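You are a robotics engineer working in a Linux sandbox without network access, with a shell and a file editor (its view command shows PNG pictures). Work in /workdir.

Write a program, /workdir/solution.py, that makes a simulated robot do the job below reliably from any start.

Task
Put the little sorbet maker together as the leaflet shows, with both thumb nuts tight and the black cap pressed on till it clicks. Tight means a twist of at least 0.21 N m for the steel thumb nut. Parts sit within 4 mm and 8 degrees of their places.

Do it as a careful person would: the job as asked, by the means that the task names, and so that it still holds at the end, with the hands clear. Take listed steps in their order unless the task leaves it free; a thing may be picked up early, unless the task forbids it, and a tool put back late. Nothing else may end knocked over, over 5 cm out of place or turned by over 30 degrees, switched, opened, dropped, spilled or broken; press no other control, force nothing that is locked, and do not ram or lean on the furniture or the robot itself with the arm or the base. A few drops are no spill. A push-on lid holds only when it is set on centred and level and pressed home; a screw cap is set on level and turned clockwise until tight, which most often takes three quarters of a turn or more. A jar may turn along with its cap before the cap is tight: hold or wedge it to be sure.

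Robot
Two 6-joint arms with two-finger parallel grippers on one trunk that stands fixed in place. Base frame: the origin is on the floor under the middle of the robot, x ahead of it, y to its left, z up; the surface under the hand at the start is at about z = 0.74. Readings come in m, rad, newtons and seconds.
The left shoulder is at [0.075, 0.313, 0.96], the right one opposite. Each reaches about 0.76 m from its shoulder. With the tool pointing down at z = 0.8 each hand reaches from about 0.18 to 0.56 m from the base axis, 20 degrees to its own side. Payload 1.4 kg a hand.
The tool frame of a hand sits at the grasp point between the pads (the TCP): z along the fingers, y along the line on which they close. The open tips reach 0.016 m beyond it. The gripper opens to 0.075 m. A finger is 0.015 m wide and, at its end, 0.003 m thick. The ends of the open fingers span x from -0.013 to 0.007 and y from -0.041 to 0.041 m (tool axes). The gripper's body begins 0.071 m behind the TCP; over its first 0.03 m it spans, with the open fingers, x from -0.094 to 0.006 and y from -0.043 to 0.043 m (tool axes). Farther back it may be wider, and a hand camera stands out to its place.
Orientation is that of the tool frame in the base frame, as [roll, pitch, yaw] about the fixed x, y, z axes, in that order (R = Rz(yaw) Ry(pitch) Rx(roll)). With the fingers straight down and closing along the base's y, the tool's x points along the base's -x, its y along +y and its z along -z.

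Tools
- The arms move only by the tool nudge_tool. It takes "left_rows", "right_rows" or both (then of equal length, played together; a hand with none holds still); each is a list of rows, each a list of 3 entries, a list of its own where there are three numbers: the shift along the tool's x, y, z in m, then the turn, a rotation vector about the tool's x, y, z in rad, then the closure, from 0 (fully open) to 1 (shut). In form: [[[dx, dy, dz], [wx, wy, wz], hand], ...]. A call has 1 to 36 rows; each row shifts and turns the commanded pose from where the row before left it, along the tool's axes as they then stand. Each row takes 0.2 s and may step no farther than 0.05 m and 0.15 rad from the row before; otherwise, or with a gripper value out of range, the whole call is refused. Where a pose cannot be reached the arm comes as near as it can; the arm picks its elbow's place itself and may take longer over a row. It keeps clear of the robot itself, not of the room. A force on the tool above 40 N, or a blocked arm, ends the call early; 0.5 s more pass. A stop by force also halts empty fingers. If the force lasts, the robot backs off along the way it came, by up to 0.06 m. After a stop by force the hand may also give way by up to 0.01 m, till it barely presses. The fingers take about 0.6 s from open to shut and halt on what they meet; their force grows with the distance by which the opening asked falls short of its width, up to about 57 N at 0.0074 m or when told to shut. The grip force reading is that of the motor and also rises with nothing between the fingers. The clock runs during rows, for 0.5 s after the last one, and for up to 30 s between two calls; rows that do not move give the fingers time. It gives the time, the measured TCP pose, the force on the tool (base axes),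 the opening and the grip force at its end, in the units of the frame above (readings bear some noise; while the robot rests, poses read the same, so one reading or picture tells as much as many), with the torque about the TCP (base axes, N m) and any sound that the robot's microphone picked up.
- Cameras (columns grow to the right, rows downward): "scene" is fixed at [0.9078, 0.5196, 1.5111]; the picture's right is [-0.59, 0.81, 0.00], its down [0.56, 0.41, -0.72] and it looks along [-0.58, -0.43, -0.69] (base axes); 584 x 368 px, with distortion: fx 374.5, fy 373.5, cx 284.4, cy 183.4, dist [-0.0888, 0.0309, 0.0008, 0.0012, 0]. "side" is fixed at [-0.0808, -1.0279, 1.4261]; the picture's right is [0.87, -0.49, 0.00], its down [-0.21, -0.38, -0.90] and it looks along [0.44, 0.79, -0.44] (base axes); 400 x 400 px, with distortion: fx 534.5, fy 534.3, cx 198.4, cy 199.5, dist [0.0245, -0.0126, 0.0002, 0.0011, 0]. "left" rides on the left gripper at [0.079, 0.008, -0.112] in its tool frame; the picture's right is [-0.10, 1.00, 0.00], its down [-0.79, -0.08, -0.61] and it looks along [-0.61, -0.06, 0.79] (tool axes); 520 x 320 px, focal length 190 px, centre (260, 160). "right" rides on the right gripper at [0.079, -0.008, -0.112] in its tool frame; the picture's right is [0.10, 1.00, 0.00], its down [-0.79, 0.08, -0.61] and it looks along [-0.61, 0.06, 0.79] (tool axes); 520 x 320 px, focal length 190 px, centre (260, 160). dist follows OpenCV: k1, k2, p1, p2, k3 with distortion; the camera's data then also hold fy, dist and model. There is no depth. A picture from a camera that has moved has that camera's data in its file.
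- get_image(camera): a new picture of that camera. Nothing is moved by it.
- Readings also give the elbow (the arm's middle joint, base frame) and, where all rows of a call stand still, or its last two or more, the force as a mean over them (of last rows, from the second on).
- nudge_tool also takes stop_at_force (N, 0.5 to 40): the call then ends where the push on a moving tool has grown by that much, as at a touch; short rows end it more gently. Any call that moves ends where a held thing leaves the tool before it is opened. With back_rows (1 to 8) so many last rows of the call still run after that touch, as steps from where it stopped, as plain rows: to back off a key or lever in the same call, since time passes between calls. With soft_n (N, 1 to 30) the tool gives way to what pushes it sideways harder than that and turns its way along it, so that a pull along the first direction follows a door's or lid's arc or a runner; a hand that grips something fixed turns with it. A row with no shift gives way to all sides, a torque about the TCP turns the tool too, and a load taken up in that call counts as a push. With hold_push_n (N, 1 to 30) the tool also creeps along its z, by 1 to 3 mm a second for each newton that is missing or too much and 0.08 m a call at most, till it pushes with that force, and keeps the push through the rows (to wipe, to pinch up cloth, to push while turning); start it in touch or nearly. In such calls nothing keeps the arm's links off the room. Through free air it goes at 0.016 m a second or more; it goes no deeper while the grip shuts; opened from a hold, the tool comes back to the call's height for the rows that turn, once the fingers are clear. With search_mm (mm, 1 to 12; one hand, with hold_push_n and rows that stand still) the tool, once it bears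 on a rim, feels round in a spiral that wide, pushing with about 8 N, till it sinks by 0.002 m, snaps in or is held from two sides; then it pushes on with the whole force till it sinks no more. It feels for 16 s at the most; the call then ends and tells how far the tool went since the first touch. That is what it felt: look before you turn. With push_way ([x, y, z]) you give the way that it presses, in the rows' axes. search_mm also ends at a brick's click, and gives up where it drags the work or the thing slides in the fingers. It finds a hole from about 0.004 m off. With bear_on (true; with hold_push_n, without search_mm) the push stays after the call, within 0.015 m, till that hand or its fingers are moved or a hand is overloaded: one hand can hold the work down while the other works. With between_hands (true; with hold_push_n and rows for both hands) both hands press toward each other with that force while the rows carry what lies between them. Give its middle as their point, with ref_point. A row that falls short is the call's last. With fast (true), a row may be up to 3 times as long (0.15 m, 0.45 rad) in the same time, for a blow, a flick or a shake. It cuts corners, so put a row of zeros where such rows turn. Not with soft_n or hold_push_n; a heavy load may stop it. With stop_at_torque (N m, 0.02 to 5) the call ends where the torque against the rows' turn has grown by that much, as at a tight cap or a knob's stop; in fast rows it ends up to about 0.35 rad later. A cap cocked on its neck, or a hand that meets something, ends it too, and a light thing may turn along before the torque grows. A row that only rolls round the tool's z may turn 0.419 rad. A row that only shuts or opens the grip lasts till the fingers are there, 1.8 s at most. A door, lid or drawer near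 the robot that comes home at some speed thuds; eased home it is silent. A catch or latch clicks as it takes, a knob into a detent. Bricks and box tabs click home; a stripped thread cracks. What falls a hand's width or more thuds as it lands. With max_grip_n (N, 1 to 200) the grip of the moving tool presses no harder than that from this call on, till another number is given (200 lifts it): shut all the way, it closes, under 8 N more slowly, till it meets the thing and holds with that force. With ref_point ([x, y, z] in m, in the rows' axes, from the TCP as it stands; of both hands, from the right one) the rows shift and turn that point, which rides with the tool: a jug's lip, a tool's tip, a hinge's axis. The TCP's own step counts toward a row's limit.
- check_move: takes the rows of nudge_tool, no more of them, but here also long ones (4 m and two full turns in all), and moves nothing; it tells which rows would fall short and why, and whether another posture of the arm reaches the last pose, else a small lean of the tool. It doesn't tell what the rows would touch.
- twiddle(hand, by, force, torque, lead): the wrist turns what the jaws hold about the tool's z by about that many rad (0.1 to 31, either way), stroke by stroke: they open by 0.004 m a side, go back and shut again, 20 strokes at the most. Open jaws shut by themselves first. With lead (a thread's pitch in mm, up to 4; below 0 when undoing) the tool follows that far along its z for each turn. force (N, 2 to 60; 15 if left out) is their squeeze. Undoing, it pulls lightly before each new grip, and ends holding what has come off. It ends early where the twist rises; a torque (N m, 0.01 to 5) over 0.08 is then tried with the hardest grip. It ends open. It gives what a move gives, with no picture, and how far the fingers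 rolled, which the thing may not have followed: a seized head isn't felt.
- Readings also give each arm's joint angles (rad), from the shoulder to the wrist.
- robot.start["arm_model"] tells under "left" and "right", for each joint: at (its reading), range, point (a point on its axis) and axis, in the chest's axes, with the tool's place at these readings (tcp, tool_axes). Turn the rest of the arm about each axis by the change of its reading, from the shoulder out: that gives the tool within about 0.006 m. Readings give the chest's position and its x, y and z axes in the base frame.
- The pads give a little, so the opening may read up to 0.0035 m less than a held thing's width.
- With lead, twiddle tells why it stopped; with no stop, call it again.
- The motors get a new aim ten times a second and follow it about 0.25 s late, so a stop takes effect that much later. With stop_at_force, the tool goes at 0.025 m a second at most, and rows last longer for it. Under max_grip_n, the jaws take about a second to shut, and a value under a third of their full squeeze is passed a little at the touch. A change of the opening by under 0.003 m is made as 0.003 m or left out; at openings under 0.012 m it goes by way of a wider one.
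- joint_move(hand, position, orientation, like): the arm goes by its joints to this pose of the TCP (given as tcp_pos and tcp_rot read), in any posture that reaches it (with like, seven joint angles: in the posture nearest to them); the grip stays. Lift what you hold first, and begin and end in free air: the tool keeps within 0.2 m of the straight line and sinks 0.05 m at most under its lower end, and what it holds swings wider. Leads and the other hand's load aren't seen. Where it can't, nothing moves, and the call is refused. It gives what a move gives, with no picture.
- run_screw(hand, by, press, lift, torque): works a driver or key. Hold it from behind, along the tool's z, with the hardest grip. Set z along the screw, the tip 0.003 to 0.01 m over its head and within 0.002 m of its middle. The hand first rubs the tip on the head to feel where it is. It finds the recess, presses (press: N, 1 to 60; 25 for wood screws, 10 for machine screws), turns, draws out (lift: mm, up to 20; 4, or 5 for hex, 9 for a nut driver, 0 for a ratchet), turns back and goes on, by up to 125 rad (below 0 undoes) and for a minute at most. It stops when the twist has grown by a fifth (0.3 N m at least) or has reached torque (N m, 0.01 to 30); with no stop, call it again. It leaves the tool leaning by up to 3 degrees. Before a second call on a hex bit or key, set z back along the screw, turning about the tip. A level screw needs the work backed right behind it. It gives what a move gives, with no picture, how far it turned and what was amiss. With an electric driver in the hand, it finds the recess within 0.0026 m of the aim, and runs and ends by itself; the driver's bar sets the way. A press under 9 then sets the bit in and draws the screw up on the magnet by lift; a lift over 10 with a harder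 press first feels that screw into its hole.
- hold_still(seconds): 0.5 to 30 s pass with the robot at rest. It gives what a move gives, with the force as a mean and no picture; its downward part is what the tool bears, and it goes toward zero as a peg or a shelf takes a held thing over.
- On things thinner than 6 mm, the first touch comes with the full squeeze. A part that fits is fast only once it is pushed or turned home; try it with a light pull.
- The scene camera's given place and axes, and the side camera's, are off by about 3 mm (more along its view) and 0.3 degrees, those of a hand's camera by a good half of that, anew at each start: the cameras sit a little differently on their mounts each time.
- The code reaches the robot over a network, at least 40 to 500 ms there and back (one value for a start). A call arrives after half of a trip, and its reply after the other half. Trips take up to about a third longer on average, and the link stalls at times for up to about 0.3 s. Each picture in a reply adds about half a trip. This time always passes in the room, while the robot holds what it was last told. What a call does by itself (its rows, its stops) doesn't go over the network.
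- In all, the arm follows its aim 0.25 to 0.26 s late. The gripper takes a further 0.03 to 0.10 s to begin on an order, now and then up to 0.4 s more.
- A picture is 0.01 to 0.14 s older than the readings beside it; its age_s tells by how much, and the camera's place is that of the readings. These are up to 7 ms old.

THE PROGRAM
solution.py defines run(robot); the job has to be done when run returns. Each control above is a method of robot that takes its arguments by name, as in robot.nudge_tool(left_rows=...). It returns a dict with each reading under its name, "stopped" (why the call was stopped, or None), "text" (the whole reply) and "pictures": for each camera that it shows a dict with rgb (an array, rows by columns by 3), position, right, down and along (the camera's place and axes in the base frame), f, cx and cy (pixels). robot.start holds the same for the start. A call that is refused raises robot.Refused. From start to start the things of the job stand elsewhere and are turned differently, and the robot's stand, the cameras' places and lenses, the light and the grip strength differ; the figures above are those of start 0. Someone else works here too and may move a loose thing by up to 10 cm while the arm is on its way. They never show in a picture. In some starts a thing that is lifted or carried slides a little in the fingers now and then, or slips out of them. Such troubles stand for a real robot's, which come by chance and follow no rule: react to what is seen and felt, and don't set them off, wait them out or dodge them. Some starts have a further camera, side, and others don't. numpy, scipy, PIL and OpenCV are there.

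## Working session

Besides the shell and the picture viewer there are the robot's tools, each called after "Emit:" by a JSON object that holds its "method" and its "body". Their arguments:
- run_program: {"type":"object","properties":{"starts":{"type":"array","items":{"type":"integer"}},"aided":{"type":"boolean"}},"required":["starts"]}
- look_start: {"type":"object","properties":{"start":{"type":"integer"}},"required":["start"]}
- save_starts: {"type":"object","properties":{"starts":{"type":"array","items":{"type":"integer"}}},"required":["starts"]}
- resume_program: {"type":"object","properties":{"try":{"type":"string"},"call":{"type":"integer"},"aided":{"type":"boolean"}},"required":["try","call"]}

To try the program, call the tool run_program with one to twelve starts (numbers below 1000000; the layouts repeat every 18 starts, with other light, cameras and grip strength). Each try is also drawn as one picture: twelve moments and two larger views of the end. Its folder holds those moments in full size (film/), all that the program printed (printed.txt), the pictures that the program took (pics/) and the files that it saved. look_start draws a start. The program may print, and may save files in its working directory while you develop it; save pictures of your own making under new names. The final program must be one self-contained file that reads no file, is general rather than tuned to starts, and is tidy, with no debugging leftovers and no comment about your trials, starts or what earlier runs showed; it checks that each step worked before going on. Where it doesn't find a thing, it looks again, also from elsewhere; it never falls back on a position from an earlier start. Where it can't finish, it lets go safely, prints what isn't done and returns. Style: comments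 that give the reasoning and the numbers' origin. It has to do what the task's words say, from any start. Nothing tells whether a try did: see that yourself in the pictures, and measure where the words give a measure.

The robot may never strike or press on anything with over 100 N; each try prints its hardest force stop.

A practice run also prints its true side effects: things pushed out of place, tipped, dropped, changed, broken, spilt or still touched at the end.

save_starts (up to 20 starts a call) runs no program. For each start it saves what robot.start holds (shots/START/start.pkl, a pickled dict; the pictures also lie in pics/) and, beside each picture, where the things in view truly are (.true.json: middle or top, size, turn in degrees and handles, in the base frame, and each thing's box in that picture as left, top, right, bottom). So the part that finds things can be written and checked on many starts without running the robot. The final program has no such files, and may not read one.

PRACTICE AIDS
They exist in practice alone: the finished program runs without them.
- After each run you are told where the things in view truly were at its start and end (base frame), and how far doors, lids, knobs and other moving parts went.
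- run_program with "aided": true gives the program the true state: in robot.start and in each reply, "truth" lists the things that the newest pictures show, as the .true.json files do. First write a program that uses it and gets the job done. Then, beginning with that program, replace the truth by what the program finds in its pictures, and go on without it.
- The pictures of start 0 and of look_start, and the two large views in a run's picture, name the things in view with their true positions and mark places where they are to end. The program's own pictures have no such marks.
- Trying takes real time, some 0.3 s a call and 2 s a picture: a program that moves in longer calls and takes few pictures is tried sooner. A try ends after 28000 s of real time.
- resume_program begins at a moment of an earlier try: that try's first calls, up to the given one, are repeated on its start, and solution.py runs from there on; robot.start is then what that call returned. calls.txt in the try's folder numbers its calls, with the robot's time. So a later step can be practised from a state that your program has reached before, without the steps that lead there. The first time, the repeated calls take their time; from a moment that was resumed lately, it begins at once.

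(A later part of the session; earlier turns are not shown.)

```bash
cd /workdir; cat rec.py build.sh mock.py; (time python3 mock.py 13 15) 2>&1 | tail -30
```

```text
import pickle as _pk, time as _tm, traceback as _tb, os as _os, builtins as _bi
_LOG=[]; _SHOTS=[]
def print(*a,**k):
    if not _LOG: _LOG.append(open('log.txt','w',buffering=1))
    _bi.print(*a,**k,file=_LOG[0])
_PARTS={'little sorbet pail':'pail','little cream can':'can','little dasher':'dasher','can lid':'lid','iron bridge':'bridge','little crank':'crank','steel thumb nut':'nut','shaft cap':'cap'}
class Recorder:
    def __init__(s, robot): s._r=robot; s.start=robot.start; s.Refused=robot.Refused; s.n=0; s.known=set(); s.f=open('log.pks','wb'); _pk.dump(robot.start,s.f)
    def __getattr__(s, name):
        def call(**kw):
            try: r=getattr(s._r,name)(**kw)
            except s.Refused as e: print('REFUSED',name,e); raise
            s.n+=1; _pk.dump((name,kw,r),s.f); s.f.flush()
            if name=='get_image':
                for t in r.get('truth',[]):
                    key=(t['name'],tuple(t['centre']),t['yaw'],t['tilt'])
                    if t['name'] in _PARTS and key not in s.known:
                        s.known.add(key); print('      T',s.n,_PARTS[t['name']],t['centre'],t['yaw'],t['tilt'],t['foot_top_z'])
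            return r
        return call
_SH={s.name:s for s in (BENCH,PAIL,CAN,DASHER,LID,BRIDGE,NUT,CRANK,CAP,UNSEEN.shape)}
_CL={c.__name__:c for c in (Arm,Body,View,Move,Shape,Job,Fitting,Strokes)}
class _P(_pk.Pickler):
    def persistent_id(s,o):
        if isinstance(o,Recorder): return ('robot',)
        if isinstance(o,Shape) and _SH.get(o.name) is o: return ('shape',o.name)
        if isinstance(o,Step): return ('step',STEPS.index(o))
        if isinstance(o,type) and _CL.get(o.__name__) is o: return ('class',o.__name__)
def _load(path,robot=None):
    class U(_pk.Unpickler):
        def persistent_load(s,p): return robot if p[0]=='robot' else _SH[p[1]] if p[0]=='shape' else STEPS[p[1]] if p[0]=='step' else _CL[p[1]]
    return U(open(path,'rb')).load()
def _light(v):
    v=copy.copy(v); v.field=v.tints=v.colour=None; return v
def record(views,bodies,others,cameras=None):
    if not _SHOTS: _SHOTS.append(open('shots.pks','wb')); _SHOTS.append(0)
    views=[_light(v) for v in views[-4:]]
    for v in views:
        v.arm=copy.copy(v.arm); v.arm.reply=v.arm.held=None; v.rgb=cv2.imencode('.png',v.rgb)[1]; v.clear=cv2.imencode('.png',v.clear)[1]
    _P(_SHOTS[0]).dump((views,bodies,others,cameras)); _SHOTS[0].flush(); _SHOTS[1]+=1
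    _LOG[0].write('[%d]'%(_SHOTS[1]-1))
def checkpoint(job,tag,*more):
    job.calls=job.robot.n; job.more=more; keep=job.last_view; job.last_view={a:_light(v) for a,v in keep.items()}
    _P(open(f'state_{tag}.pkl','wb')).dump(job); job.last_view=keep
    print('== checkpoint',tag,'call',job.robot.n,'t',max(a.reply['t'] for a in job.arms),'real %.0f'%(_tm.time()-_T0))
def restore(robot,path):
    job=_load(path,robot); robot.n=job.calls
    return job
def final(job):
    import resource
    for c in ('scene','side'):
        try: job.robot.get_image(camera=c)
        except Exception: pass
    s='== end t %s calls %d real %.0f cpu %.0f rss %d'%(max(a.reply['t'] for a in job.arms),job.robot.n,_tm.time()-_T0,_tm.process_time(),resource.getrusage(resource.RUSAGE_SELF).ru_maxrss/1024)
    print(s); _bi.print(s)
    for l in open('log.txt'):
        if 'Trouble' in l or 'Stopped' in l or 'Error' in l: _bi.print(l.strip()[:150])
_T0=_tm.time()
#!/bin/bash
# build.sh mains... : solution.py = src/*.py + mains
cat src/*.py "$@" > solution.py; python3 -m py_compile solution.py
"""Kinematic stand-in for the robot, to run the job's logic offline: python3 mock.py layout..."""
import os; os.environ['OMP_NUM_THREADS']=os.environ['OPENBLAS_NUM_THREADS']='1'
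import sys; sys.path.insert(0,'/workdir')
import devlib, dev, traceback
from devlib import *
G=dev.__dict__
class Fake:
    Refused=ValueError
    def __init__(s,J):
        s.J=J; s.cmd={a.side:forward(a.side,a.q) for a in J.arms}; s.open={h:.075 for h in s.cmd}; s.t=0; s.calls=s.rows=s.pics=0; s.turn=0; s.start=None; s.width=.02; s.pushes=0; s.stack=[]; s.hold=None
    def reply(s,stopped=None,heard=None):
        r=dict(stopped=stopped,text='',t=round(s.t,1),heard=heard)
        for a in s.J.arms:
            h=a.side; q=inverse(h,s.cmd[h]); assert joint_room(q)>-0.02,('out of reach',h,q,s.stack)
            fr=a.true_frames(q,0.); q=q-a.bias-FRICTION_LAG*a.way+(a.load[3]*GRAVITY)@jacobian(fr,apply(fr[6],a.load[:3]))[:3]/STIFFNESS
            q=a.goal
            if a.held and ('lower' in s.stack and 'on_pin' not in s.stack or 'set_down' in s.stack and 'travel' not in s.stack): q=a.solve(shift(0,0,.003)@a.target,a.play)
            if 'on_pin' in s.stack and a.held: q=a.q+.3*(a.goal-a.q)
            T=forward(h,q)
            r.update({h+'_tcp_pos':T[:3,3],h+'_tcp_rot':Rotation.from_matrix(T[:3,:3]).as_euler('xyz'),h+'_opening':s.open[h],h+'_ft_force':[0,0,0],h+'_ft_torque':[0,0,.1+max(0,s.turn-6.1*2*np.pi)/DEG*.033],h+'_grasp_force':0,h+'_joint angles':[0]*7})
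        return r
    def nudge_tool(s,left_rows=None,right_rows=None,stop_at_torque=None,**kw):
        h='left' if left_rows else 'right'; rows=left_rows or right_rows; assert 1<=len(rows)<=36; s.calls+=1; s.t+=.6
        s.stack=[f.name for f in traceback.extract_stack()]; s.pushes=s.pushes+1 if s.stack[-5:-3].count('press') or (s.stack[-5]=='press') else 0
        for d,w,c in rows:
            assert norm(np.array(d))<=.05 and norm(np.array(w))<=.15 and 0<=c<=1; s.rows+=1; s.t+=.2
            old=s.cmd[h]; s.cmd[h]=old@moved(np.eye(4),np.r_[d,w]); s.open[h]=max(.075*(1-c),s.width)
            if 'turn' in s.stack:
                s.turn-=difference(s.cmd[h],old)[5]
                if stop_at_torque and s.turn>6.1*2*np.pi: return s.reply('stopped: torque')
        return s.reply(heard='snap' if s.pushes==6 else None)
    def joint_move(s,hand,position,orientation,like):
        s.calls+=1; s.t+=.9; s.stack=[]; s.pushes=0; s.cmd[hand]=make_pose(position,Rotation.from_euler('xyz',orientation).as_matrix()); return s.reply()
def make(s):
    S,V,tr=survey_of(RUNS[s],'lev'); J=Job.__new__(Job); J.__dict__.update(S.__dict__); R=J.robot=Fake(J); J.assembled=[J.part(PAIL)]; J.seated={}; J.begun=set(); out=[]
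    for b in J.things: set_upright(b)
    for a in J.arms: a.robot=R; a.skew=np.zeros(6); J.last_view[a]=[v for v in V if v.arm is a][0]; a.read(R.reply())
    def look(arm):
        R.pics+=1; J.last_view[arm].play=arm.play.copy(); v=J.imagine(arm,arm.q); v.opening=arm.opening; v.clear=np.pad(v.free_mask(3)[2:-2,2:-2],2); v.blockers=[arm_as_body(J.other(arm))]; J.last_view[arm]=v; return v
    J.look=look; G['search']=lambda views,shape,poses,shifts,others=():(poses[len(poses)//2],.5); G['reconsider']=lambda *a:None
    G['print']=(lambda *a:out.append(' '.join(map(str,a))))
    g=J.reach_for
    def reach_for(move): R.width=(.025 if move.body.shape is NUT else max(move.width-.001,.004)) if move.width else 0; R.turn=0; g(move)
    J.reach_for=reach_for
    su=J.square_up; done=[]
    def square_up():
        if done: return True
        done.append(1); return su()
    J.square_up=square_up
    bo=J.back_off; n=[0]
    def back_off():
        n[0]+=1; bo()
        if n[0]>3: raise RuntimeError('too many')
    J.back_off=back_off
    return J,R,out
def one(s):
    J,R,out=make(s); t0=time.process_time(); o=[]
    for step in STEPS:
        if step.shape is CAP and J.part(CRANK).base:
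            c=J.part(CRANK); c.expected=c.expected@spin(2,(-1)**s*6*DEG); c.pose=c.base.pose@c.expected
        try: J.do(step); o.append(step.shape.name+' %.0f'%R.t)
        except DeadEnd as e:
            o.append('FAILED %s'%e)
            if step not in J.seated:
                b=[b for b in J.things if b.shape is step.shape and b not in J.assembled][0]; b.base=J.part(PAIL); b.expected=step.seats[0]; b.spread=[1e-3]*6; b.pose=b.base.pose@b.expected; J.assembled.append(b)
        except Exception: o.append(traceback.format_exc()[-700:]); break
    else: J.finish()
    open(f'tmp/mock{s}.txt','w').write('\n'.join(out))
    return '%2d '%s+' | '.join(o)+' calls %d rows %d pics %d cpu %.0f'%(R.calls,R.rows,R.pics,time.process_time()-t0)+''.join('\n     '+l for l in out if l.startswith('Trouble'))[:600]
if __name__=='__main__': print('\n'.join(pmap(one,[int(x) for x in sys.argv[1:]] or RUNS)))
13 can 38 | dasher 86 | lid 138 | bridge 196 | nut 448 | nut 696 | crank 745 | cap 853 calls 312 rows 3321 pics 79 cpu 50
15 can 40 | dasher 92 | lid 148 | bridge 251 | nut 501 | nut 749 | crank 796 | cap 887 calls 327 rows 3438 pics 82 cpu 53

real	0m54.463s
user	1m43.604s
sys	0m0.354s
```

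```bash
cd /workdir; ./build.sh rec.py; df -h /workdir | tail -1; du -sh runs; free -m
```

```text
/dev/vda        252G  7.0G   75G   9% /
5.5G	runs
               total        used        free      shared  buff/cache   available
Mem:            3984         360        3233          13         626        3624
Swap:              0           0           0
```

Emit:
{"method": "run_program", "body": {"starts": [72,85,87,88,89,79,81,86], "aided": true}}

```text
start 72: the program ran to its end; ended at 1295 s after 471 calls; force stops 0; side effects: none; picture: runs/024_start72/film.png
truly, at the start (base frame, m): little sorbet pail middle [0.402, -0.027, 0.838], turned 167.0 degrees; little cream can middle [0.459, -0.22, 0.807], turned -76.0 degrees; little dasher middle [0.48, -0.342, 0.838], turned 96.0 degrees; can lid middle [0.323, -0.235, 0.753], turned 81.0 degrees; iron bridge middle [0.517, 0.274, 0.766], turned -90.0 degrees; little crank middle [0.394, 0.426, 0.769], turned -178.0 degrees; steel thumb nut middle [0.443, 0.323, 0.757], turned 94.0 degrees; steel thumb nut middle [0.345, 0.334, 0.752], turned -86.0 degrees; shaft cap middle [0.309, 0.197, 0.75], turned 62.0 degrees; brass column middle [0.368, 0.495, 0.79], turned -90.0 degrees; roof knob middle [0.368, 0.54, 0.763], turned -90.0 degrees; sorbet maker leaflet middle [0.679, 0.217, 0.873], turned -90.0 degrees; feeder flower middle [0.368, 0.58, 0.763], turned -90.0 degrees; feeder roof middle [0.488, 0.533, 0.757], turned -90.0 degrees
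truly, at the end (base frame, m): little sorbet pail middle [0.401, -0.027, 0.838], turned 167.0 degrees; little cream can middle [0.402, -0.027, 0.821], turned -21.0 degrees; can lid middle [0.403, -0.027, 0.895], turned 96.0 degrees; iron bridge middle [0.402, -0.027, 0.917], turned 167.0 degrees; little crank middle [0.412, 0.005, 0.954], turned 76.0 degrees; steel thumb nut middle [0.306, -0.005, 0.932], turned 140.0 degrees; steel thumb nut middle [0.497, -0.05, 0.932], turned -30.0 degrees; shaft cap middle [0.403, -0.028, 0.953], turned 140.0 degrees; brass column middle [0.368, 0.495, 0.79], turned -90.0 degrees; feeder flower middle [0.368, 0.58, 0.763], turned -90.0 degrees; roof knob middle [0.368, 0.54, 0.763], turned -90.0 degrees; feeder flower middle [0.368, 0.625, 0.763], turned -90.0 degrees; feeder flower middle [0.368, 0.67, 0.763], turned -90.0 degrees; feeder roof middle [0.488, 0.533, 0.757], turned -90.0 degrees
== end t 1294.1 calls 471 real 3136 cpu 121 rss 383

start 85: the program ran to its end; ended at 1375 s after 521 calls; force stops 0; side effects: none; picture: runs/024_start85/film.png
truly, at the start (base frame, m): little sorbet pail middle [0.511, -0.005, 0.838], turned -87.0 degrees; little cream can middle [0.545, -0.215, 0.807], turned -103.0 degrees; little dasher middle [0.416, -0.313, 0.838], turned 106.0 degrees; can lid middle [0.357, -0.107, 0.753], turned -170.0 degrees; iron bridge middle [0.565, 0.277, 0.766], turned -90.0 degrees; little crank middle [0.484, 0.287, 0.777], turned -64.0 degrees; steel thumb nut middle [0.381, 0.193, 0.753], turned -77.0 degrees; steel thumb nut middle [0.372, 0.04, 0.749], turned 113.0 degrees; shaft cap middle [0.496, 0.191, 0.758], turned 148.0 degrees; brass column middle [0.418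, 0.495, 0.79], turned -90.0 degrees; roof knob middle [0.418, 0.54, 0.763], turned -90.0 degrees; feeder flower middle [0.418, 0.58, 0.763], turned -90.0 degrees; feeder flower middle [0.418, 0.67, 0.763], turned -90.0 degrees; feeder flower middle [0.418, 0.715, 0.763], turned -90.0 degrees; feeder roof middle [0.538, 0.533, 0.757], turned -90.0 degrees
truly, at the end (base frame, m): little sorbet pail middle [0.512, -0.005, 0.838], turned -87.0 degrees; little cream can middle [0.513, -0.004, 0.821], turned -76.0 degrees; can lid middle [0.513, -0.005, 0.895], turned -151.0 degrees; iron bridge middle [0.513, -0.005, 0.917], turned -87.0 degrees; little crank middle [0.548, -0.001, 0.954], turned 5.0 degrees; steel thumb nut middle [0.517, -0.103, 0.932], turned 97.0 degrees; steel thumb nut middle [0.507, 0.093, 0.932], turned -42.0 degrees; shaft cap middle [0.514, -0.004, 0.953], turned 152.0 degrees; brass column middle [0.418, 0.495, 0.79], turned -90.0 degrees; feeder flower middle [0.418, 0.58, 0.763], turned -90.0 degrees; roof knob middle [0.418, 0.54, 0.763], turned -90.0 degrees; feeder flower middle [0.418, 0.625, 0.763], turned -90.0 degrees; feeder flower middle [0.418, 0.67, 0.763], turned -90.0 degrees; feeder flower middle [0.418, 0.715, 0.763], turned -90.0 degrees; feeder roof middle [0.538, 0.533, 0.757], turned -90.0 degrees
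== end t 1374.2 calls 521 real 3185 cpu 163 rss 387
[93]Trouble: the right arm cannot reach where it has to go t 1298.9
Trouble: the right arm was stopped in row 1 (right hand): the arm was blocked (hand on something outside); the commanded pose is now the measured one

start 87: the program ran to its end; ended at 1828 s after 606 calls; force stops 0; side effects: none; picture: runs/024_start87/film.png
truly, at the start (base frame, m): little sorbet pail middle [0.478, 0.012, 0.838], turned -102.0 degrees; little cream can middle [0.579, -0.185, 0.807], turned -85.0 degrees; little dasher middle [0.569, -0.322, 0.838], turned -31.0 degrees; can lid middle [0.436, -0.215, 0.753], turned 25.0 degrees; iron bridge middle [0.561, 0.273, 0.762], turned -82.0 degrees; little crank middle [0.385, 0.252, 0.769], turned -92.0 degrees; steel thumb nut middle [0.384, 0.172, 0.749], turned 11.0 degrees; steel thumb nut middle [0.627, -0.055, 0.749], turned 151.0 degrees; shaft cap middle [0.434, 0.247, 0.75], turned -77.0 degrees; brass column middle [0.468, 0.495, 0.79], turned -90.0 degrees
truly, at the end (base frame, m): little sorbet pail middle [0.478, 0.011, 0.838], turned -103.0 degrees; little cream can middle [0.48, 0.01, 0.821], turned -35.0 degrees; can lid middle [0.479, 0.011, 0.895], turned -95.0 degrees; iron bridge middle [0.479, 0.011, 0.917], turned 77.0 degrees; little crank middle [0.514, 0.002, 0.954], turned -13.0 degrees; steel thumb nut middle [0.5, 0.107, 0.932], turned -27.0 degrees; steel thumb nut middle [0.457, -0.085, 0.932], turned 121.0 degrees; shaft cap middle [0.481, 0.01, 0.953], turned -106.0 degrees; brass column middle [0.468, 0.495, 0.79], turned -90.0 degrees; feeder flower middle [0.468, 0.58, 0.763], turned -90.0 degrees; roof knob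 middle [0.468, 0.54, 0.763], turned -90.0 degrees; feeder flower middle [0.468, 0.625, 0.763], turned -90.0 degrees
== end t 1827.5 calls 606 real 3829 cpu 333 rss 443
[39]Trouble: the bridge is not where it was t 844.3

start 88: the program ran to its end; ended at 1233 s after 484 calls; force stops 0; side effects: none; picture: runs/024_start88/film.png
truly, at the start (base frame, m): little sorbet pail middle [0.418, -0.176, 0.838], turned -83.0 degrees; little cream can middle [0.407, -0.384, 0.807], turned 172.0 degrees; little dasher middle [0.273, -0.444, 0.838], turned 137.0 degrees; can lid middle [0.254, -0.159, 0.753], turned -170.0 degrees; iron bridge middle [0.474, 0.122, 0.766], turned -92.0 degrees; little crank middle [0.271, -0.026, 0.769], turned -48.0 degrees; steel thumb nut middle [0.354, 0.055, 0.757], turned -145.0 degrees; steel thumb nut middle [0.259, 0.134, 0.749], turned 142.0 degrees; shaft cap middle [0.294, 0.215, 0.754], turned -35.0 degrees; brass column middle [0.318, 0.345, 0.79], turned -90.0 degrees; sorbet maker leaflet middle [0.629, 0.067, 0.873], turned -90.0 degrees; roof knob middle [0.318, 0.39, 0.763], turned -90.0 degrees; feeder flower middle [0.318, 0.43, 0.763], turned -90.0 degrees; feeder roof middle [0.438, 0.383, 0.757], turned -90.0 degrees; jalousie leaflet middle [0.631, -0.357, 0.873], turned 90.0 degrees
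truly, at the end (base frame, m): little sorbet pail middle [0.422, -0.181, 0.838], turned -79.0 degrees; little cream can middle [0.424, -0.181, 0.821], turned -151.0 degrees; can lid middle [0.423, -0.181, 0.895], turned 22.0 degrees; iron bridge middle [0.423, -0.182, 0.917], turned -79.0 degrees; little crank middle [0.458, -0.175, 0.954], turned 10.0 degrees; steel thumb nut middle [0.441, -0.277, 0.932], turned -17.0 degrees; steel thumb nut middle [0.404, -0.085, 0.932], turned 74.0 degrees; shaft cap middle [0.424, -0.181, 0.953], turned -80.0 degrees; feeder flower middle [0.318, 0.52, 0.763], turned -90.0 degrees; feeder flower middle [0.318, 0.565, 0.763], turned -90.0 degrees; feeder flower middle [0.318, 0.475, 0.763], turned -90.0 degrees; feeder flower middle [0.318, 0.43, 0.763], turned -90.0 degrees; roof knob middle [0.318, 0.39, 0.763], turned -90.0 degrees; brass column middle [0.318, 0.345, 0.79], turned -90.0 degrees; feeder cover middle [0.445, 0.55, 0.75], turned -90.0 degrees; feeder roof middle [0.438, 0.383, 0.757], turned -90.0 degrees
== end t 1232.2 calls 484 real 2999 cpu 129 rss 387

start 89: the program ran to its end; ended at 1414 s after 564 calls; force stops 0; side effects: none; picture: runs/024_start89/film.png
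truly, at the start (base frame, m): little sorbet pail middle [0.452, 0.017, 0.838], turned -94.0 degrees; little cream can middle [0.498, -0.209, 0.807], turned -9.0 degrees; little dasher middle [0.475, -0.329, 0.838], turned -157.0 degrees; can lid middle [0.346, -0.185, 0.753], turned 121.0 degrees; iron bridge middle [0.445, 0.291, 0.76], turned -124.0 degrees; little crank middle [0.306, -0.03, 0.769], turned -73.0 degrees; steel thumb nut middle [0.293, 0.316, 0.749], turned -5.0 degrees; steel thumb nut middle [0.287, 0.255, 0.749], turned -169.0 degrees; shaft cap middle [0.302, 0.121, 0.75], turned -174.0 degrees; brass column middle [0.368, 0.495, 0.79], turned -90.0 degrees; sorbet maker leaflet middle [0.679, 0.217, 0.873], turned -90.0 degrees
truly, at the end (base frame, m): little sorbet pail middle [0.452, 0.017, 0.838], turned -95.0 degrees; little cream can middle [0.451, 0.018, 0.821], turned 9.0 degrees; can lid middle [0.452, 0.017, 0.895], turned 1.0 degrees; iron bridge middle [0.453, 0.017, 0.917], turned -95.0 degrees; little crank middle [0.488, 0.011, 0.954], turned -6.0 degrees; steel thumb nut middle [0.444, -0.08, 0.932], turned -20.0 degrees; steel thumb nut middle [0.46, 0.115, 0.932], turned 10.0 degrees; shaft cap middle [0.453, 0.015, 0.953], turned 29.0 degrees; brass column middle [0.368, 0.495, 0.79], turned -90.0 degrees; feeder flower middle [0.368, 0.58, 0.763], turned -90.0 degrees; roof knob middle [0.368, 0.54, 0.763], turned -90.0 degrees; feeder flower middle [0.368, 0.625, 0.763], turned -90.0 degrees; feeder flower middle [0.368, 0.67, 0.763], turned -90.0 degrees; feeder flower middle [0.368, 0.715, 0.763], turned -90.0 degrees; feeder roof middle [0.488, 0.533, 0.757], turned -90.0 degrees; feeder cover middle [0.495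, 0.7, 0.75], turned -90.0 degrees
== end t 1413.8 calls 564 real 3184 cpu 132 rss 377
Trouble: the dasher does not go in t 284.6
[23]Trouble: the dasher is not where it was t 311.0

start 79: the program ran to its end; ended at 1167 s after 475 calls; force stops 0; side effects: none; picture: runs/024_start79/film.png
truly, at the start (base frame, m): little sorbet pail middle [0.461, 0.059, 0.838], turned -93.0 degrees; little cream can middle [0.501, -0.175, 0.807], turned -82.0 degrees; little dasher middle [0.348, -0.221, 0.838], turned 116.0 degrees; can lid middle [0.283, 0.035, 0.753], turned -25.0 degrees; iron bridge middle [0.515, 0.327, 0.766], turned -90.0 degrees; little crank middle [0.295, 0.231, 0.769], turned -92.0 degrees; steel thumb nut middle [0.466, 0.337, 0.757], turned 135.0 degrees; steel thumb nut middle [0.314, 0.408, 0.749], turned -43.0 degrees; shaft cap middle [0.299, 0.136, 0.75], turned 161.0 degrees; brass column middle [0.368, 0.545, 0.79], turned -90.0 degrees; roof knob middle [0.368, 0.59, 0.763], turned -90.0 degrees; feeder flower middle [0.368, 0.63, 0.763], turned -90.0 degrees; feeder flower middle [0.368, 0.675, 0.763], turned -90.0 degrees; feeder flower middle [0.368, 0.72, 0.763], turned -90.0 degrees; feeder roof middle [0.488, 0.583, 0.757], turned -90.0 degrees; feeder flower middle [0.368, 0.765, 0.763], turned -90.0 degrees
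truly, at the end (base frame, m): little sorbet pail middle [0.462, 0.059, 0.838], turned -94.0 degrees; little cream can middle [0.462, 0.059, 0.821], turned -32.0 degrees; can lid middle [0.463, 0.059, 0.895], turned -86.0 degrees; iron bridge middle [0.462, 0.058, 0.917], turned -94.0 degrees; little crank middle [0.498, 0.055, 0.954], turned -5.0 degrees; steel thumb nut middle [0.468, 0.157, 0.932], turned 11.0 degrees; steel thumb nut middle [0.456, -0.039, 0.932], turned -169.0 degrees; shaft cap middle [0.464, 0.058, 0.953], turned 126.0 degrees; brass column middle [0.368, 0.545, 0.79], turned -90.0 degrees; roof knob middle [0.368, 0.59, 0.763], turned -90.0 degrees; feeder flower middle [0.368, 0.63, 0.763], turned -90.0 degrees; feeder flower middle [0.368, 0.675, 0.763], turned -90.0 degrees; feeder flower middle [0.368, 0.72, 0.763], turned -90.0 degrees; feeder flower middle [0.368, 0.765, 0.763], turned -90.0 degrees; feeder roof middle [0.488, 0.583, 0.757], turned -90.0 degrees
== end t 1166.4 calls 475 real 2913 cpu 126 rss 386

start 81: the program ran to its end; ended at 1394 s after 493 calls; force stops 0; side effects: none; picture: runs/024_start81/film.png
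truly, at the start (base frame, m): little sorbet pail middle [0.322, -0.036, 0.838], turned 160.0 degrees; little cream can middle [0.446, -0.223, 0.807], turned -105.0 degrees; little dasher middle [0.339, -0.375, 0.838], turned -116.0 degrees; can lid middle [0.308, -0.221, 0.753], turned -98.0 degrees; iron bridge middle [0.465, 0.227, 0.766], turned -90.0 degrees; little crank middle [0.383, 0.176, 0.777], turned -27.0 degrees; steel thumb nut middle [0.387, 0.384, 0.749], turned 82.0 degrees; steel thumb nut middle [0.272, 0.243, 0.749], turned -100.0 degrees; shaft cap middle [0.499, 0.027, 0.75], turned -119.0 degrees; sorbet maker leaflet middle [0.629, 0.167, 0.873], turned -90.0 degrees; brass column middle [0.318, 0.445, 0.79], turned -90.0 degrees; roof knob middle [0.318, 0.49, 0.763], turned -90.0 degrees
truly, at the end (base frame, m): little sorbet pail middle [0.321, -0.037, 0.838], turned 160.0 degrees; little cream can middle [0.321, -0.036, 0.821], turned -47.0 degrees; can lid middle [0.322, -0.037, 0.895], turned -177.0 degrees; iron bridge middle [0.322, -0.036, 0.917], turned -20.0 degrees; little crank middle [0.312, -0.068, 0.954], turned -110.0 degrees; steel thumb nut middle [0.413, -0.071, 0.932], turned -126.0 degrees; steel thumb nut middle [0.229, -0.003, 0.932], turned -48.0 degrees; shaft cap middle [0.323, -0.036, 0.953], turned -82.0 degrees; feeder flower middle [0.318, 0.53, 0.763], turned -90.0 degrees; brass column middle [0.318, 0.445, 0.79], turned -90.0 degrees; feeder flower middle [0.318, 0.575, 0.763], turned -90.0 degrees; roof knob middle [0.318, 0.49, 0.763], turned -90.0 degrees; feeder flower middle [0.318, 0.62, 0.763], turned -90.0 degrees; feeder flower middle [0.318, 0.665, 0.763], turned -90.0 degrees; feeder roof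 middle [0.438, 0.483, 0.757], turned -90.0 degrees; feeder cover middle [0.445, 0.65, 0.75], turned -90.0 degrees
== end t 1392.3 calls 493 real 3061 cpu 134 rss 388
[22]Trouble: the lid is not where it was t 295.2
[98]Trouble: the crank is not where it was t 1371.8

start 86: the simulator could not run this start; take another
```

```bash
cd /workdir; cat L; ./L 024_start85 "checkpoint 7crank" 100
```

```text
#!/bin/bash
# L run from-pattern [count] : compact log
awk -v pat="$2" '$0~pat{p=1} p' runs/$1/log.txt | sed -e 's/; the commanded pose is now the measured one//' -e 's/^\[[0-9]*\]//' -e 's/\.0\([],]\)/\1/g' -e 's/, / /g' -e "s/\['stopped.*//" | grep -v -e "^ *sighted" -e "^ *measured" -e reconsider -e " T " | cut -c1-${W:-150} | head -${3:-100}
```

```bash
cd /workdir; ./L 024_start89 "checkpoint 1can" 90; ./L 024_start81 "checkpoint 7crank" 100
```

```text
(no output)
```

```bash
cd /workdir; grep -n checkpoint runs/024_start85/log.txt; W=190 ./L 024_start85 "checkpoint 6crank" 100
```

```text
20:== checkpoint survey call 54 t 117.7 real 359
58:== checkpoint 0can call 85 t 204.4 real 538
86:== checkpoint 1dasher call 111 t 266.0 real 668
139:== checkpoint 2lid call 152 t 351.4 real 857
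196:== checkpoint 3bridge call 198 t 458.1 real 1142
305:== checkpoint 4nut call 301 t 794.2 real 1898
422:== checkpoint 5nut call 404 t 1142.3 real 2753
477:== checkpoint 6crank call 435 t 1205.2 real 2878
599:== checkpoint 7cap call 517 t 1365.5 real 3175
== checkpoint 6crank call 435 t 1205.2 real 2878
cap left 3.8 width 22.0 pitch 36 36 sweep 0 t 1205.2
   arrive [-0.5 0.5 -0 0.9 1.3 -0.8] [1 -0.8 0.8 2.5 -0 2.2] [-0.3 0.3 -0.1 -1.7 -0.1 -0.4]
  at pick [1.3 -0.9 -0.9] [-0.6 0.6 -1.1 0.5 1.7 -1.4]
  closed [-1.3 -0.3 -0.4 -1.9 -0.3 -0.3] 0.0204 49.8
  lifted [0.7 -0.3 -2 -0.8 -0.4 -3.5] 0.0204 [-1.2 -0.2 -2.5]
  observer options 60 [ 0.32  0.24 -0.28  0.84  0.08 -0.22] [-129.2 -219.7 153.9] 2.3
   arrive [0.3 -0.5 -2.7 3.4 6.9 1.7] [-0.6 9.9 -8.4 5.5 0.7 -2.3] [-0.3 1.8 -3 -0.9 0.2 -0.9]
    trim [[-0.2 -0.3]] [1.1]
  dip crank 30.0 [[0.4 -0.4 0.2]] [-5.5 4.8 -2.2]
  rubbed [-0.9 0.5 -7.9 15.3 13.2 5]
  sink crank 30.0 -8.8
  seat [1.2 -0.6 0.3 -7.7 -8.8 -1.3] [5.9 -3.4 3.6]
  tug [2.8 -1.8] 3.6
  seat [1.7 -1.3 -0.1 -9.8 -4.6 -3.2] [2.4 -1.1 4.6]
  adopt? [-0.9 -0.8 -0.7 2.6 7.1 -5.6]
cap right 12.5 width 0.0 pitch 32 False sweep 0 t 1283.0
Trouble: the right arm cannot reach where it has to go t 1298.9
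cap right 14.5 width 0.0 pitch 32 False sweep 0 t 1301.8
   arrive [-0.2 -0.2 -1.9 -3.4 3 0.8] [0.4 1.6 3.3 -0.5 -0.9 -1.1] [-1 -0.4 -0.8 2 0.5 0.4]
  at pick [-0.3 -0.5 0.5] [0.3 0.5 -0.5 -1.6 0.7 0.8]
  touch [1.4 2.1 1] 0.5293938685913105 [ 0.23988389  0.15819142 -0.95782629]
  press 4 [-0.3 -0.3 -0.7 -0.7 0.7 -1] [3.2 2.6 6.7]
  press 8 [-0.4 0.4 -2.1 -0.7 3.3 0.1] [-0.9 -1.6 6]
  press 12 [0 0.8 -3.4 -1.3 6.7 2.1] [-6.3 -4.9 7.6]
  press 16 [1.2 0.5 -4.9 -0.7 6 0.1] [-0.2 -0.5 15.1]
  press 20 [0.5 1.2 -6 -3.3 9 2.1] [-0.6 -1.8 17.8]
  press 24 [1.2 0.1 -7.5 -4.5 8 -1] [-5.1 -3.7 19.8]
  press 28 [0.7 0.6 -10.9 -10.3 17.5 2] [-8.6 -6 21]
  press 32 [0.1 -0.4 -16.6 -14.8 24.1 -1.5] [-10 -6.8 24.7]
   >> 1329.0 stopped in row 1 (right hand): the arm was blocked (hand on something outside) ['stops so far: 1' 'stopped in row 1 (right hand): the arm was blocked (hand on something outside)
   >> 1329.9 None ['stops so far: 1'] ['stops so far']
Trouble: the right arm was stopped in row 1 (right hand): the arm was blocked (hand on something outside) t 1329.9
   >> 1330.9 None ['stops so far: 1'] ['stops so far']
   >> 1332.3 None ['stops so far: 1'] ['stops so far']
   >> 1333.9 None ['stops so far: 1'] ['stops so far']
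cap right 14.3 width 0.0 pitch 32 False sweep 0 t 1333.9
   >> 1337.6 None ['stops so far: 1'] ['stops so far']
   >> 1340.6 None ['stops so far: 1'] ['stops so far']
   >> 1341.6 None ['stops so far: 1'] ['stops so far']
   >> 1344.2 None ['stops so far: 1'] ['stops so far']
   arrive [-0.7 -0.4 -0.9 -3.4 8.2 -0.1] [-0.3 9.1 -15.9 15.5 1.5 0.5] [-0.5 0.7 -3.1 3.2 0.4 0.8]
   >> 1345.8 None ['stops so far: 1'] ['stops so far']
  at pick [-0.2 0.5 1.4] [0.2 -0.5 -1.4 -3.6 6.9 -1.7]
   >> 1347.4 None ['stops so far: 1'] ['stops so far']
  touch [1.5 0.2 -0.1] 0.5289014270870552 [ 0.24005214  0.15793598 -0.95782629]
   >> 1349.0 None ['stops so far: 1'] ['stops so far']
  press 4 [-0.3 0.4 -0.7 -1.3 1.5 -0] [5.4 2.6 5.7]
   >> 1350.5 None ['stops so far: 1'] ['stops so far']
  press 8 [-0 0.3 -2.3 -2.6 3.1 1] [0.5 0.3 8.6]
   >> 1352.1 None ['stops so far: 1'] ['stops so far']
  press 12 [-0.8 1.3 -3.8 -3.3 5.1 0.5] [-6.7 -4.4 8.1]
   >> 1353.9 None ['stops so far: 1'] ['stops so far']
  press 16 [-0 0.4 -4.6 -3.3 6.4 0] [0.3 1 17.3]
   >> 1355.5 None ['heard: snap' 'stops so far: 1'] ['heard' 'stops so far']
  press 20 [-1.2 1.5 -6.2 -8.5 9.9 1.9] [-9.7 -6.5 15.1]
   >> 1357.5 None ['stops so far: 1'] ['stops so far']
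   >> 1359.3 None ['stops so far: 1'] ['stops so far']
   >> 1365.5 None ['stops so far: 1'] ['stops so far']
  crank off 2.4
== checkpoint 7cap call 517 t 1365.5 real 3175
   >> 1373.3 None ['stops so far: 1'] ['stops so far']
   >> 1374.2 None ['stops so far: 1'] ['stops so far']
== end t 1374.2 calls 521 real 3185 cpu 163 rss 387
```

```bash
cd /workdir; awk '/checkpoint 0can/{p=1} p' runs/024_start89/log.txt | cut -c1-170 | head -70
```

```text
== checkpoint 0can call 89 t 189.8 real 460
dasher right 0.1 width 12.0 pitch 48 48 sweep 0 t 189.8
  sighted dasher [0.3, 0.0, 0.0, -0.2, -0.5, -3.0] 0.7 248
[12]  sighted dasher [-0.7, 1.0, 0.0, 0.3, -0.7, -1.6] 0.71 138
[13]  sighted dasher [0.5, -0.2, -0.1, -0.1, -1.2, 2.5] 0.71 386
[14]   arrive [-1.1, -0.2, -1.4, 1.0, 6.7, 3.1] [-2.0, 0.7, 1.0, 4.1, 4.5, -2.9] [0.8, 2.9, -3.2, 2.9, 1.6, 0.4]
  at pick [1.7, 0.7, 0.6] [1.0, -0.2, -1.3, -0.3, 7.3, -2.9]
  closed [-0.1, 0.3, -1.7, -3.0, -5.7, 0.2] 0.0112 51.0
  lifted [0.8, -2.5, -0.7, -4.4, -2.7, -8.3] 0.0118 [-3.4, 1.0, -5.1]
      T 103 dasher [0.339, -0.075, 1.038] -93.0 21 [0.928, 1.148]
  sighted pail [0.2, 0.5, -0.1, -2.0, 0.4, 8.9] 0.71 241
[15]  observer options 60 [-0.16 -0.58  0.94 -0.06 -0.87  1.66] [-70.4, 273.5, 211.3] 1.1
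      T 107 dasher [0.45, 0.02, 0.986] -93.0 2 [0.887, 1.086]
  sighted pail [-0.3, -1.2, -0.3, -0.2, -0.0, -1.9] 0.56 84
[16]  reconsider [-0.1, 0.2, 0.4, 5.2, -6.0, 10.3] 0.36 [-5.1, -5.0, -11.2, -29.0, 27.1, 7.8] 0.55 666
  measured dasher [-0.0, -0.3, -0.8, -2.7, 0.2, 1.5] 0.57 662 [0.7, 3.0, 160.4, 20.5, 27.7, 15.3] SWITCHED
  measured pail [-0.4, 0.3, -0.3, 0.5, 0.2, -1.9] 0.72 648 ([450.9, 20.7, 738.8], 0.5, [-0.7, -1.1, -1.2, -2.3, -2.9, -2.2]) 
  measured can [-0.1, 0.6, -0.3, 0.1, 0.6, -1.9] 0.83 95 [-0.8, 0.3, 14.9, 0.0, 0.6, -1309.0] 
[17]   arrive [0.2, 2.0, 5.9, 14.0, -11.3, 7.3] [0.3, -5.7, -5.0, -6.9, 7.6, -1.3] [0.6, 1.8, -1.6, 2.2, 1.7, 0.0]
  sink can 135.0 9.4
  rubbed [10.1, 9.7, 8.2, 31.1, -26.5, 1.2]
  sink can 135.0 8.2
  lifted [-0.4, -0.0, -0.3, 3.6, 2.1, -1.6] 0.0118 [-7.4, -5.4, -7.4]
  observer options 60 [-0.18  0.96 -0.93  1.42 -0.61 -1.19] [21.3, 80.4, 207.8] 0.8
      T 117 can [0.451, 0.017, 0.821] 11.0 0 [0.754, 0.889]
      T 117 dasher [0.443, 0.013, 0.997] -94.0 7 [0.894, 1.1]
  sighted pail [0.1, -0.4, -0.0, -0.2, -0.1, -4.1] 0.66 57
[18]  reconsider [-0.2, -0.3, 0.4, -11.2, 3.7, 6.0] 0.25 [-17.2, -14.2, -6.9, -67.2, 85.0, 8.1] 0.56 434
  measured dasher [0.2, 0.3, -0.3, 2.1, -2.1, -0.8] 0.57 433 [-14.0, 16.2, 164.6, 78.7, 66.2, 13.5] SWITCHED
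  measured pail [-0.3, 0.7, -0.9, 0.0, -0.0, -7.4] 0.8 385 ([450.6, 21.3, 737.9], 0.5, [-0.4, -1.0, -0.4, 2.1, 1.5, -1.3]) 
  measured can [-0.1, 1.1, -0.7, -0.8, 0.1, -7.3] 0.86 184 [-0.4, 0.2, 15.2, -0.5, 1.4, -1309.0] 
[19]   arrive [-0.0, 1.5, -0.2, -3.0, -3.0, -1.7] [4.7, 3.2, -3.1, -0.5, -7.7, 0.1] [0.5, 2.4, -1.1, 2.9, 1.0, 0.2]
  sink can 135.0 2.6
  rubbed [0.5, 0.7, 1.9, 3.9, -0.6, 1.8]
  sink can 135.0 1.4
  lifted [0.0, 0.1, 0.2, 5.6, -1.9, 0.2] 0.0116 [-4.3, -3.8, -5.3]
Trouble: the dasher does not go in t 284.6
  set down [353.6, 120.0, 740.0] 120 0
      T 133 can [0.45, 0.018, 0.821] 9.0 0 [0.754, 0.889]
      T 133 dasher [0.363, 0.118, 0.841] -52.0 9 [0.736, 0.946]
  sighted dasher [7.3, -8.6, 0.2, 0.8, 2.6, 103.4] 0.57 106
[20]dasher right 0.2 width 12.0 pitch 54 54 sweep 0 t 304.5
  sighted dasher [-0.3, 11.6, -0.2, 1.0, 1.5, 3.4] 0.34 346
[21]  sighted pail [1.2, -1.2, 1.6, -5.3, -0.0, 2.3] 0.73 380
[22]  sighted dasher [-0.2, -10.4, -0.0, 0.6, 0.6, 27.6] 0.3 109
[23]Trouble: the dasher is not where it was t 311.0
  locate dasher 0.02 [3.7, 15.2, 7.0, 178.7, -21.9, 24.4] 10 0.6325890323590743
[24]dasher right 0.2 width 12.0 pitch 63 54 sweep 0 t 347.7
  sighted dasher [-1.6, -1.9, -0.9, -6.5, -8.1, -7.2] 0.71 224
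[25]  sighted pail [-1.3, 0.3, -0.6, -0.4, 3.1, 6.2] 0.73 306
[26]  sighted dasher [0.1, -1.1, -0.8, -9.5, 1.9, 17.6] 0.63 111
[27]  sighted dasher [0.5, 1.1, -0.4, 1.7, 3.0, -15.7] 0.7 332
[28]   arrive [-0.9, -1.2, -2.3, -8.7, 3.0, 3.8] [-0.2, 0.5, 1.9, 6.6, 2.3, -4.5] [0.1, 0.8, 0.8, 1.4, 1.2, -0.1]
  at pick [0.3, 0.7, 2.1] [-1.1, -1.3, -3.7, -12.4, 11.2, 1.6]
  closed [-2.7, -0.2, -0.5, -2.5, -14.4, -3.4] 0.0112 51.0
  lifted [0.1, 1.1, -1.2, -0.1, 2.0, -2.4] 0.0111 [-0.9, -1.6, -4.1]
      T 163 dasher [0.363, -0.078, 1.054] -90.0 10 [0.949, 1.159]
  sighted pail [1.9, 1.4, -0.3, -0.8, 0.8, -1.4] 0.72 172
[29]  observer options 60 [-0.2  -0.15  0.46  0.94 -0.28 -0.94] [-229.5, 140.4, 188.7] 1.2
      T 167 dasher [0.454, 0.019, 1.004] -90.0 0 [0.906, 1.102]
  sighted pail [-1.1, -1.3, 0.1, 0.2, 0.3, 1.7] 0.6 26
[30]  reconsider [-0.4, -0.2, -0.8, -4.5, -7.8, 27.2] 0.61 [0.4, 0.1, -1.9, -2.3, 1.4, 52.9] 0.74 883
  measured dasher [-0.2, -0.2, 0.5, 0.4, -5.0, 4.2] 0.76 881 [1.9, -1.5, 166.8, -3.6, 3.5, 57.1] SWITCHED
  measured pail [-1.6, -1.8, 1.2, 0.4, -0.1, 0.8] 0.78 537 ([451.2, 20.7, 739.8], 0.4, [0.9, 1.6, -2.1, -0.7, -2.0, -0.7]) 
  measured can [-1.4, -1.2, 1.1, -0.1, 0.1, 0.8] 0.76 95 [-0.6, 0.4, 14.9, -0.2, 0.6, -1309.0] 
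[31]   arrive [-0.6, 0.1, -3.4, -1.3, 4.8, 0.4] [0.5, 1.2, 8.7, -4.5, 1.8, 2.1] [0.6, 0.9, 0.2, 0.9, 0.4, 1.0]
  sink can 135.0 -7.1
  seat [0.8, 2.1, 1.0, 3.8, -7.9, 0.3] [1.6, 0.3, 2.4]
      T 174 dasher [0.453, 0.019, 0.856] -94.0 0 [0.758, 0.954]
  sighted pail [-1.0, 0.9, -0.4, -1.0, 1.0, 1.5] 0.73 360
```

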